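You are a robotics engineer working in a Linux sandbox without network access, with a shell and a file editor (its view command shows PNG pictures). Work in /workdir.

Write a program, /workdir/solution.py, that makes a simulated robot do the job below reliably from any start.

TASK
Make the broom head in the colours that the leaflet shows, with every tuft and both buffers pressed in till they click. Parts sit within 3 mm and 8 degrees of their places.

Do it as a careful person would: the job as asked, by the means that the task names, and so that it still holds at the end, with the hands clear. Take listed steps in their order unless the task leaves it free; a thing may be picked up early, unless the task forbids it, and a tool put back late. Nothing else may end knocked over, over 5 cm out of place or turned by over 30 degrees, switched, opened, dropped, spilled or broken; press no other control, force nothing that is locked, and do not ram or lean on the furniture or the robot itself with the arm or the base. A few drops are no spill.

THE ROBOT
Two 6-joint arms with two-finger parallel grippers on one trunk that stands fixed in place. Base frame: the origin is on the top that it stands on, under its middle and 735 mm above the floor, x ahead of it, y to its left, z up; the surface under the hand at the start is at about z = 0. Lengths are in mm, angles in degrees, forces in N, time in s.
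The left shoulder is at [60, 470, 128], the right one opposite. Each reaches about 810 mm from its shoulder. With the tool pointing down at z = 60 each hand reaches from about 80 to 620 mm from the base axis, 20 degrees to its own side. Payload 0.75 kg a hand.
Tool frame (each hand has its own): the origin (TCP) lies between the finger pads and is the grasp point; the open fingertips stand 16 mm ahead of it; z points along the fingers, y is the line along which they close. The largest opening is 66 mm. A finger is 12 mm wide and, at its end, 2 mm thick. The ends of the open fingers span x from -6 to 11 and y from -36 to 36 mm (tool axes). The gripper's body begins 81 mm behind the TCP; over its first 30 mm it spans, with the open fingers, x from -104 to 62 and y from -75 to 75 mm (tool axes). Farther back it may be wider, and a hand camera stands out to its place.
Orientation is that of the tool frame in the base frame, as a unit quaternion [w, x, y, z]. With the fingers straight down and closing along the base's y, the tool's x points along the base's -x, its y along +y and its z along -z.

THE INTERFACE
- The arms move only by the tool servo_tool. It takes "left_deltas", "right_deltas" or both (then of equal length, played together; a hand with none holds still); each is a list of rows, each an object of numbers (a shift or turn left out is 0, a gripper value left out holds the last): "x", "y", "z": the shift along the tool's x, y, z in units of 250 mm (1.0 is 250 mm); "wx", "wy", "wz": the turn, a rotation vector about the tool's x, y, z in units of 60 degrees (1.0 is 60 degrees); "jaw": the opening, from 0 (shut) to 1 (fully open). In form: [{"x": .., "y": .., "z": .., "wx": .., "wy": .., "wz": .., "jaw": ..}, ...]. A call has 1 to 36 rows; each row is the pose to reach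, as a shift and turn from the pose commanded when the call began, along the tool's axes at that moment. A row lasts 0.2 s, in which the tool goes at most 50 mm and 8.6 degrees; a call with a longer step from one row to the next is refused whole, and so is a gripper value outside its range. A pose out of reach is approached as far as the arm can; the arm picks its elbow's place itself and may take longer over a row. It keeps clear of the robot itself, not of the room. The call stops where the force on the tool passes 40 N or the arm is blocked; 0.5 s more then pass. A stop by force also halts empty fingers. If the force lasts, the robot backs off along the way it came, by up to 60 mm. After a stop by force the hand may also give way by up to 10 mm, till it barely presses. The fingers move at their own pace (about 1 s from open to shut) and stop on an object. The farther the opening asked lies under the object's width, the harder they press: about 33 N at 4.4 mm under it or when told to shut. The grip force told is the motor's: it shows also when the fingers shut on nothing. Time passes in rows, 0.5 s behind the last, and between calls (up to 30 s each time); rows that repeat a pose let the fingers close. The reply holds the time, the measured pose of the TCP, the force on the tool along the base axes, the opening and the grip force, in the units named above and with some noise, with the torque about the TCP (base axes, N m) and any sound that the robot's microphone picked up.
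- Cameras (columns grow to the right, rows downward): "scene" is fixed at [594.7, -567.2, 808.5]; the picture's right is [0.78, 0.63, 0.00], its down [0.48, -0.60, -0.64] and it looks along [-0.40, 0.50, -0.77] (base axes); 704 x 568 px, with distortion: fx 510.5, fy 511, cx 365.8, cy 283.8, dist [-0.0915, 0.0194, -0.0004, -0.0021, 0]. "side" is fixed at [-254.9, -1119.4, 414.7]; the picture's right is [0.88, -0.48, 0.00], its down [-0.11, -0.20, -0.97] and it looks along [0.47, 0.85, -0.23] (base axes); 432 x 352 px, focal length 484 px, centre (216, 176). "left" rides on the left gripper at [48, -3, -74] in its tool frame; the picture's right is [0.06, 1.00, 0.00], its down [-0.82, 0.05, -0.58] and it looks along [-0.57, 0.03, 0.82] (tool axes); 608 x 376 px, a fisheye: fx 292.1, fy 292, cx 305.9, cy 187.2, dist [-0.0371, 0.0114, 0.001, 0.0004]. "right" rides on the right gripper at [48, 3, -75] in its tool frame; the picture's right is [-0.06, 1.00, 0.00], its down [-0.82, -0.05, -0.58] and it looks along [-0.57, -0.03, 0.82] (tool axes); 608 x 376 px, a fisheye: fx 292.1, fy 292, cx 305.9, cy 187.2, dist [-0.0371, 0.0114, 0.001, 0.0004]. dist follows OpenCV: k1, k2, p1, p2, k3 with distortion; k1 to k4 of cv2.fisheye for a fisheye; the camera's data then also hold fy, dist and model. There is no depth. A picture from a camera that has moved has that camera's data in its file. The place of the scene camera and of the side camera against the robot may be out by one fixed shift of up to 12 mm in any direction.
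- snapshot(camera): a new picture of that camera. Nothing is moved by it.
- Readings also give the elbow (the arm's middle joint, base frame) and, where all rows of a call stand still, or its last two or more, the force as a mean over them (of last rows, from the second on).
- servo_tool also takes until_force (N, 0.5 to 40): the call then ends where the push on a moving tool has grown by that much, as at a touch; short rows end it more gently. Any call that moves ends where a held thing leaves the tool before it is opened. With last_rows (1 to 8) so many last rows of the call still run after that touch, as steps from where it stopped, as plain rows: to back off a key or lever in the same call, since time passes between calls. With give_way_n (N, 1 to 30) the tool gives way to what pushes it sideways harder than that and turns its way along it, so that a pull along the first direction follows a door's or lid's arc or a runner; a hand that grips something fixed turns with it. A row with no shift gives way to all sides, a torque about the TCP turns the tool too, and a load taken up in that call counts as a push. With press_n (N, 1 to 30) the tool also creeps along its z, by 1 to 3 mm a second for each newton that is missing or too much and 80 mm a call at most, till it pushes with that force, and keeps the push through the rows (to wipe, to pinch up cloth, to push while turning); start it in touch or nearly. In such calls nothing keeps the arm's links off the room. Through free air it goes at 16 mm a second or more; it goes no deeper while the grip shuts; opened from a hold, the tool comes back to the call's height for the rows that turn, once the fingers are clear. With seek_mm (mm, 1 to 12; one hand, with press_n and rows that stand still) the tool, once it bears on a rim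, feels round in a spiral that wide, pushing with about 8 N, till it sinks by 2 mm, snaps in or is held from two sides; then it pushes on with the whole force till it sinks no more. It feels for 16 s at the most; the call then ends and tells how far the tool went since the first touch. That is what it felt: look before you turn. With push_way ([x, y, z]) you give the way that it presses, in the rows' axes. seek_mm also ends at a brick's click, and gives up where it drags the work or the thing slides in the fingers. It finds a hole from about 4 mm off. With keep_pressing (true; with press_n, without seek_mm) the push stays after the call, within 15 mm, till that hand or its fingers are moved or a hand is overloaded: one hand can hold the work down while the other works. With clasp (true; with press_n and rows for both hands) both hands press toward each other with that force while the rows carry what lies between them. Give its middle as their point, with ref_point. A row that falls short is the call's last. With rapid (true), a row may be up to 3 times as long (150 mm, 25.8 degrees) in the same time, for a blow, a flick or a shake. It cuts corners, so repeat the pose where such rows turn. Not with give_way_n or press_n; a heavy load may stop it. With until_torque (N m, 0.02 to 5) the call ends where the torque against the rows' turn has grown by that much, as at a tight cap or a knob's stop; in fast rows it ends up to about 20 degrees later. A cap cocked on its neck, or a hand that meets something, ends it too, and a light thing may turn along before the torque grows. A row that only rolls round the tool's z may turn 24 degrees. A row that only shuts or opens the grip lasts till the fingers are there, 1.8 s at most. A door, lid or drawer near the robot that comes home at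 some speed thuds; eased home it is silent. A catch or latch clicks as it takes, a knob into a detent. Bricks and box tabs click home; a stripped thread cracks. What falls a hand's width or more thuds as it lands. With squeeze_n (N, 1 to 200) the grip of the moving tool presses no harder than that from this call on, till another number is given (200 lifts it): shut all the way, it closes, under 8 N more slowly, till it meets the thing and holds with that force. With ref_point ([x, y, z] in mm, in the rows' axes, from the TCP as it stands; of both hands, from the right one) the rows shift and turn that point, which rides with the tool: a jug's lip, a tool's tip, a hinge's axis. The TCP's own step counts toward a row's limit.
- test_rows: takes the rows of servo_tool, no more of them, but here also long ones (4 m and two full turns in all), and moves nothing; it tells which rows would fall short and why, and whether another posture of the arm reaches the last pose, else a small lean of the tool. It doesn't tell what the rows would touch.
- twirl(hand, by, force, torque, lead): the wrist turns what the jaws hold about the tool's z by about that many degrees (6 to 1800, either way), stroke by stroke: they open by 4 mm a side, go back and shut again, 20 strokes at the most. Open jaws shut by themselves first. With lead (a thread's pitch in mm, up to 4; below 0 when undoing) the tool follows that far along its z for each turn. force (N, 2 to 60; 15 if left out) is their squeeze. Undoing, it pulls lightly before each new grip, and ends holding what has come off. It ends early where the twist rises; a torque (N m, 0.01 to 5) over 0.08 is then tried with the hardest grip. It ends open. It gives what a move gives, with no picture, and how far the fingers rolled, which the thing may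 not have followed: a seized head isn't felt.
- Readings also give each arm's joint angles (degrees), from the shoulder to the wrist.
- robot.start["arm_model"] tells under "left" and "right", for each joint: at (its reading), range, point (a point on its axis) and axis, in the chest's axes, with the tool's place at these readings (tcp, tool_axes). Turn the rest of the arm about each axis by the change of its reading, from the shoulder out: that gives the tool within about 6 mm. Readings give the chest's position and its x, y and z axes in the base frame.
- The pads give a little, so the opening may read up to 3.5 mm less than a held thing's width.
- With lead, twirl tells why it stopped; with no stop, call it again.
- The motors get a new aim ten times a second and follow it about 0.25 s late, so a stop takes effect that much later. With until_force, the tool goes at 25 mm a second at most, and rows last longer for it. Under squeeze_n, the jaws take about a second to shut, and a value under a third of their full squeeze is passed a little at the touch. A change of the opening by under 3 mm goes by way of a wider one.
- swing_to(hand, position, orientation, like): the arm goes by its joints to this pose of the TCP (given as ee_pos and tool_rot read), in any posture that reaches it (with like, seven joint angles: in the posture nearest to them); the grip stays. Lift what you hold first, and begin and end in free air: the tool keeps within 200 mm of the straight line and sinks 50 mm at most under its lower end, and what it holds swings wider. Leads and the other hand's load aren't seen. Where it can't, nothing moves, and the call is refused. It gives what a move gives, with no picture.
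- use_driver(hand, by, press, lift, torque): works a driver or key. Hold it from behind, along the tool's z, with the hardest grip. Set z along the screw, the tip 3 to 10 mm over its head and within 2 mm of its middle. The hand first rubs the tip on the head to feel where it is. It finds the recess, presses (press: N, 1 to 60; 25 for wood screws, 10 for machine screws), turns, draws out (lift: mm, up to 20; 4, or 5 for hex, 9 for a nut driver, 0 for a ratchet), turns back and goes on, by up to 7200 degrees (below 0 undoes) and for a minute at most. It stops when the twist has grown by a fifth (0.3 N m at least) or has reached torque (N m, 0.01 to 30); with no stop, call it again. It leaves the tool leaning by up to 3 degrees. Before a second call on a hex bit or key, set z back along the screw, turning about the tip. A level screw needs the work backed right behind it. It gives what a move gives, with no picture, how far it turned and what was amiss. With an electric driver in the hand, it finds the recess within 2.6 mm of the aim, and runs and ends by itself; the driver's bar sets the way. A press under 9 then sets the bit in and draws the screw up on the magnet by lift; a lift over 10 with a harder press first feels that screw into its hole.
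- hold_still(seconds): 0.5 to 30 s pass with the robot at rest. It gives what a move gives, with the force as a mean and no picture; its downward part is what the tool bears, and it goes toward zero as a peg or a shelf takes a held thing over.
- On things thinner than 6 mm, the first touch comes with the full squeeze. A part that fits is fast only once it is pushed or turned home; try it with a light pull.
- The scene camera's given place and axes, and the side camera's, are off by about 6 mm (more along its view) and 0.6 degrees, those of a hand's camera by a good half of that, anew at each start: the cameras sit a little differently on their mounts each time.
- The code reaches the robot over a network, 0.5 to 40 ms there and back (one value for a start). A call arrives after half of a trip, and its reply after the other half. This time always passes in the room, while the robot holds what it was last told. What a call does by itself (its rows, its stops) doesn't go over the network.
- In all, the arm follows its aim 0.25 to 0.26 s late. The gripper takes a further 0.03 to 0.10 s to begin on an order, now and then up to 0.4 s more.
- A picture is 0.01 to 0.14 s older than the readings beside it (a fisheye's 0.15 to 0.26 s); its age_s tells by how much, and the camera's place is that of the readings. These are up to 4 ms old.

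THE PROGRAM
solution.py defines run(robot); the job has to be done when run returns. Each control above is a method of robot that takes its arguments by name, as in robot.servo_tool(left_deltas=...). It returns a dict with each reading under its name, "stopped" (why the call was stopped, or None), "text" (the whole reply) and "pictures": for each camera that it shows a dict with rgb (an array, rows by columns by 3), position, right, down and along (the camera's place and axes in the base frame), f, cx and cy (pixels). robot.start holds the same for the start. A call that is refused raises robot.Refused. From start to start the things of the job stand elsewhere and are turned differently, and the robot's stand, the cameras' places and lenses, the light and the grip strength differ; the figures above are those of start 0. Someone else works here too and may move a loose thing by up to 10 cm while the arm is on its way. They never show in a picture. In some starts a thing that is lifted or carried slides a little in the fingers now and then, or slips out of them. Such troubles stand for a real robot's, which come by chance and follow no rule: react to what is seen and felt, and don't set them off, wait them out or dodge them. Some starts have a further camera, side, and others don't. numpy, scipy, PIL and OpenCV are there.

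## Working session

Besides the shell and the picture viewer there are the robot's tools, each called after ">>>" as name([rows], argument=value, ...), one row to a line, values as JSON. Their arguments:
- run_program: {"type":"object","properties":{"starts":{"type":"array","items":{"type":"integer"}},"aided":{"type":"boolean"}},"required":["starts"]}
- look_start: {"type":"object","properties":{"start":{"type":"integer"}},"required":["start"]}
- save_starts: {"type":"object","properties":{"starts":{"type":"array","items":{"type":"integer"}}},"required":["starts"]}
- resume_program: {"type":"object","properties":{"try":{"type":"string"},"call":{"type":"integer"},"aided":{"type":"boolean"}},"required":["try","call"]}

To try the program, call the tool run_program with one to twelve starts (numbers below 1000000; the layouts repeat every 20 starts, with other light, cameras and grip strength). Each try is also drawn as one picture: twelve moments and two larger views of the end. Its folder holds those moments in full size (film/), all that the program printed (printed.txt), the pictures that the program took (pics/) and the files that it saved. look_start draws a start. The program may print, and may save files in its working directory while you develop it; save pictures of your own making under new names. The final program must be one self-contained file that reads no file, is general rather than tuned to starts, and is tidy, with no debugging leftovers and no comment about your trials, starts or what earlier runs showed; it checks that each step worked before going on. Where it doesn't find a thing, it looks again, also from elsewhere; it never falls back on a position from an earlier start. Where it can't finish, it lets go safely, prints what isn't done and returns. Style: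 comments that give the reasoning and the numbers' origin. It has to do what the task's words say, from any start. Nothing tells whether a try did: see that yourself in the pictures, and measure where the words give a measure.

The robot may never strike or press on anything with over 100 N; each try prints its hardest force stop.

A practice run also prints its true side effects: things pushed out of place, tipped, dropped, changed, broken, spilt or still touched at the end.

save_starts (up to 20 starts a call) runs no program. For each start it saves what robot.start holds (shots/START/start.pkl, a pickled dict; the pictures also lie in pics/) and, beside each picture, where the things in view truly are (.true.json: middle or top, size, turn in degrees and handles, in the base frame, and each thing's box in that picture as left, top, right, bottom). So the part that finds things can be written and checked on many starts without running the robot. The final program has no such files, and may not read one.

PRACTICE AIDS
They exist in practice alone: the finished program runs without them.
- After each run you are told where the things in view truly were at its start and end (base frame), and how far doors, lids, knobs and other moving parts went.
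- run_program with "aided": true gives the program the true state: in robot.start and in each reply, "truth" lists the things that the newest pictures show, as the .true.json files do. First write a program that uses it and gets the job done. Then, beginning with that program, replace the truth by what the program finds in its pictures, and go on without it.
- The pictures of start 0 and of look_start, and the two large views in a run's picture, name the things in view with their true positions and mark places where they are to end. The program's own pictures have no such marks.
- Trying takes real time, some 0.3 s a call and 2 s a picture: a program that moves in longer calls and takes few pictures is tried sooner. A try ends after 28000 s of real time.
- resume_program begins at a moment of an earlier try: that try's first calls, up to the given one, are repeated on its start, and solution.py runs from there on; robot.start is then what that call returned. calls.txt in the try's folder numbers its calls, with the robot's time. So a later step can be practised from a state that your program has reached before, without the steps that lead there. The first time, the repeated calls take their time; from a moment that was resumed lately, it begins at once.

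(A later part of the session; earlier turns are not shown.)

View /workdir/runs/038_start137/film.png

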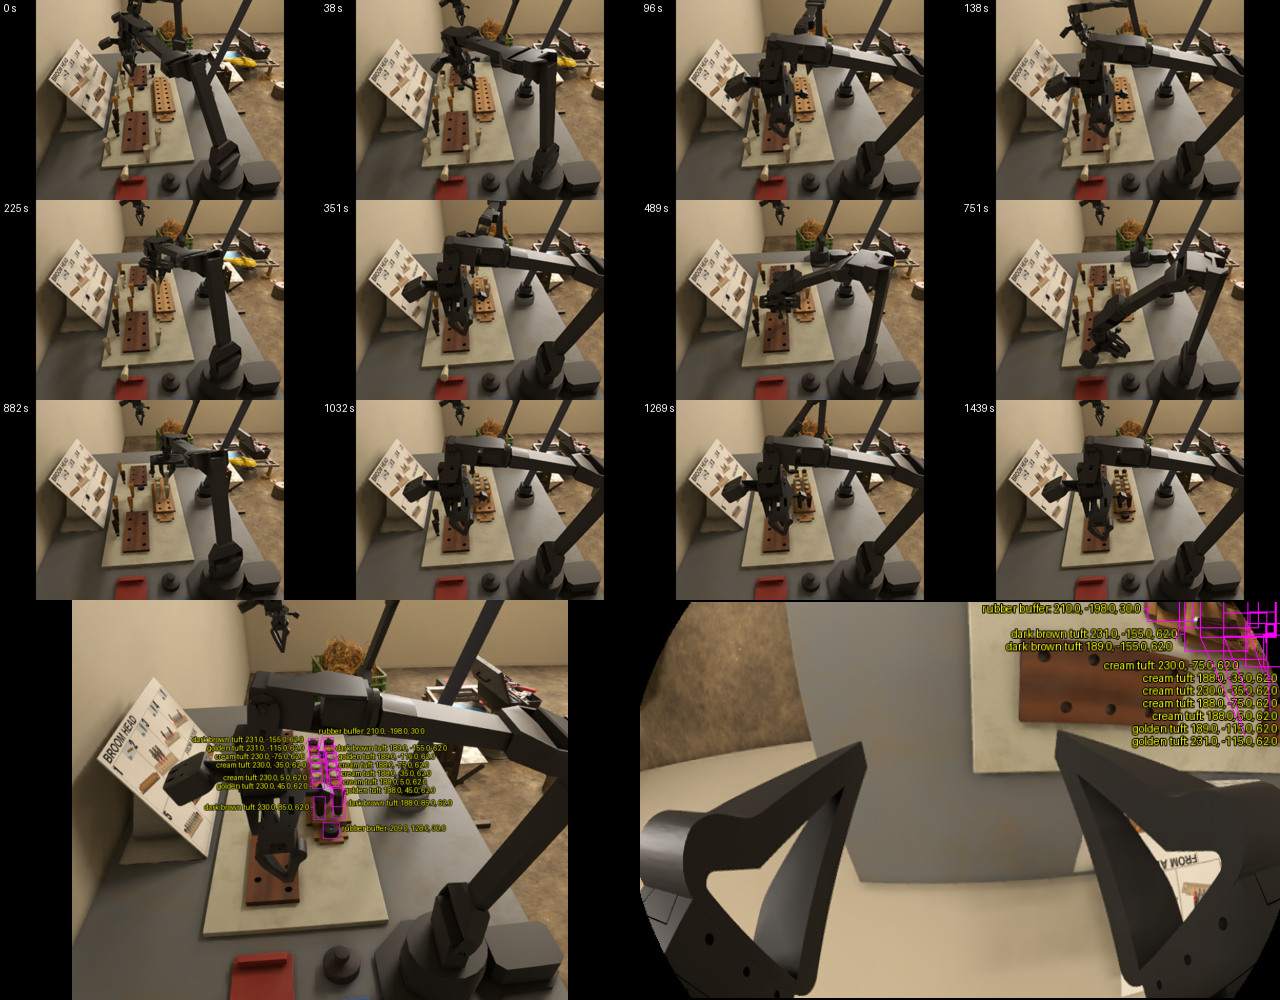

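View /tmp/ends.png

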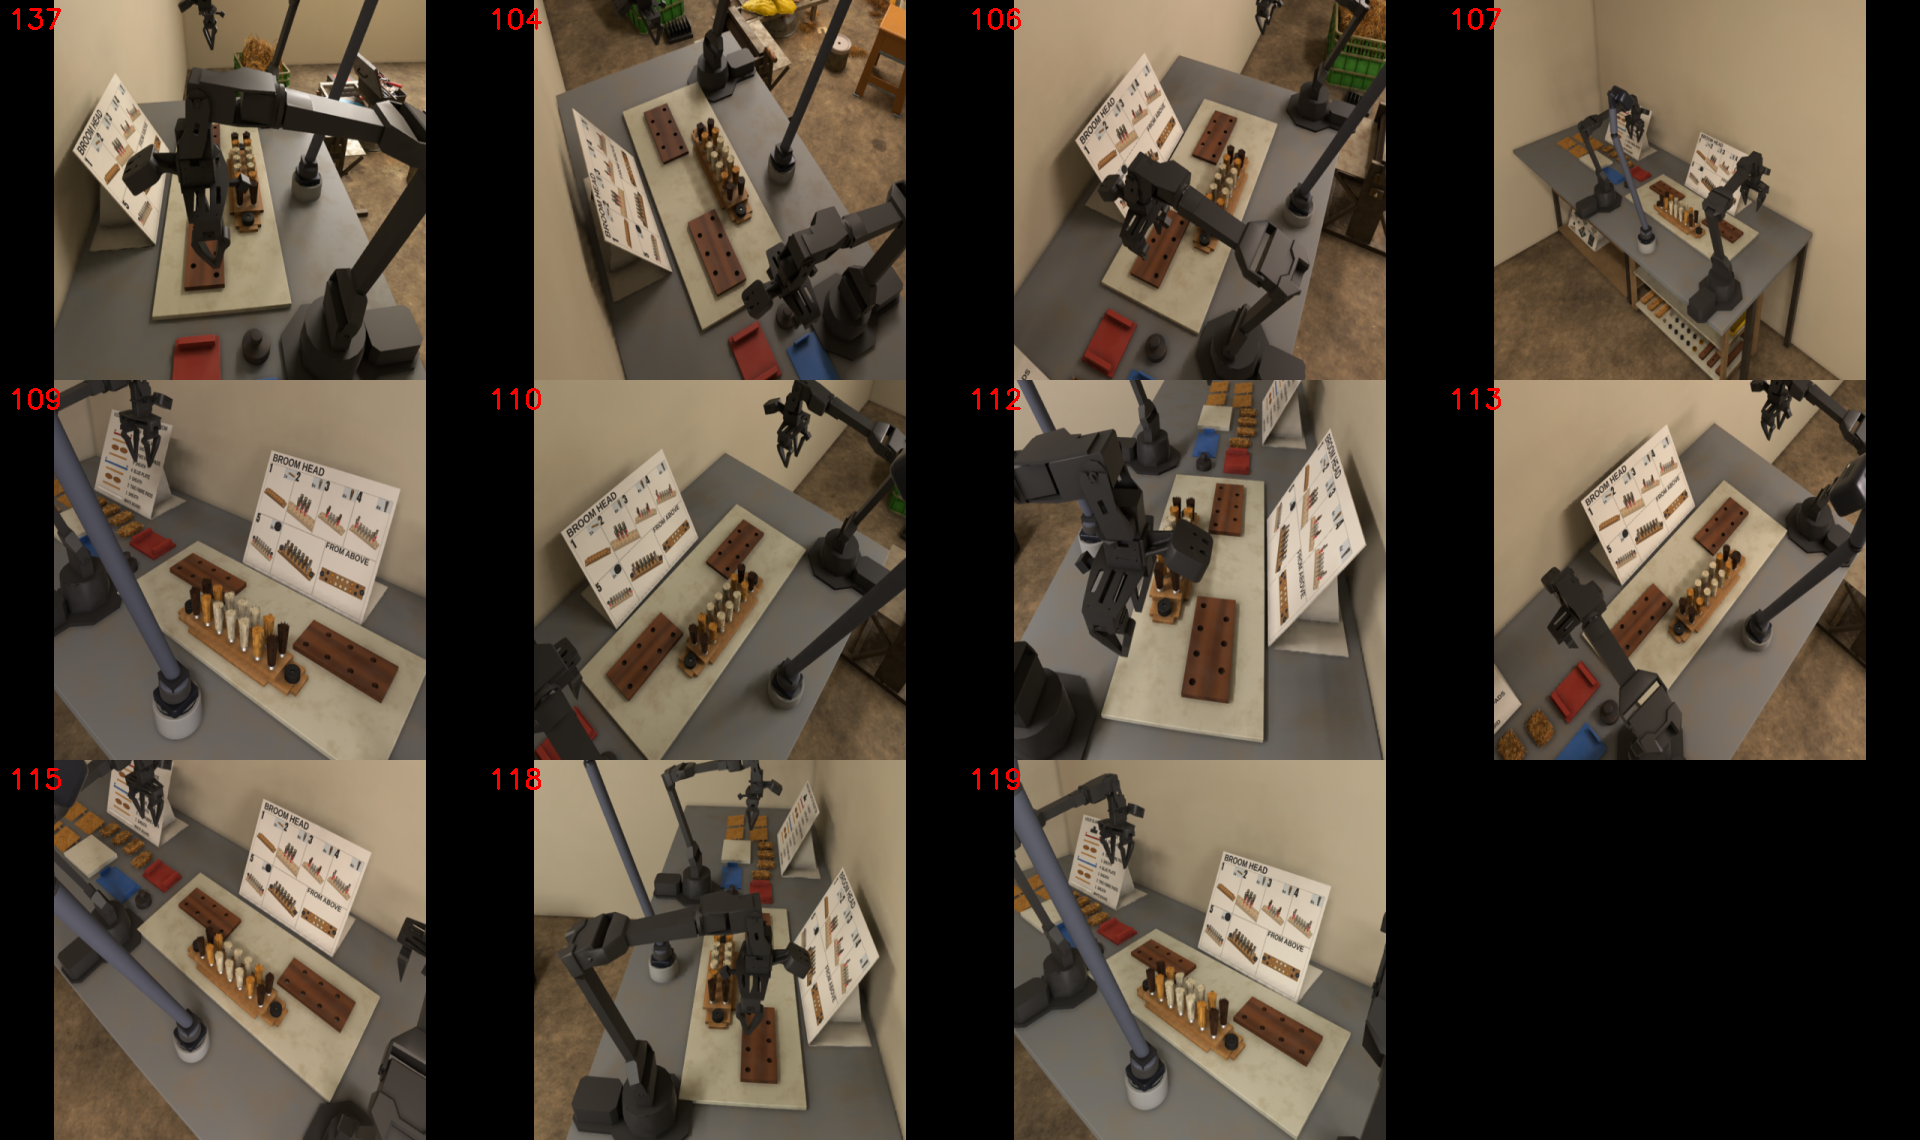

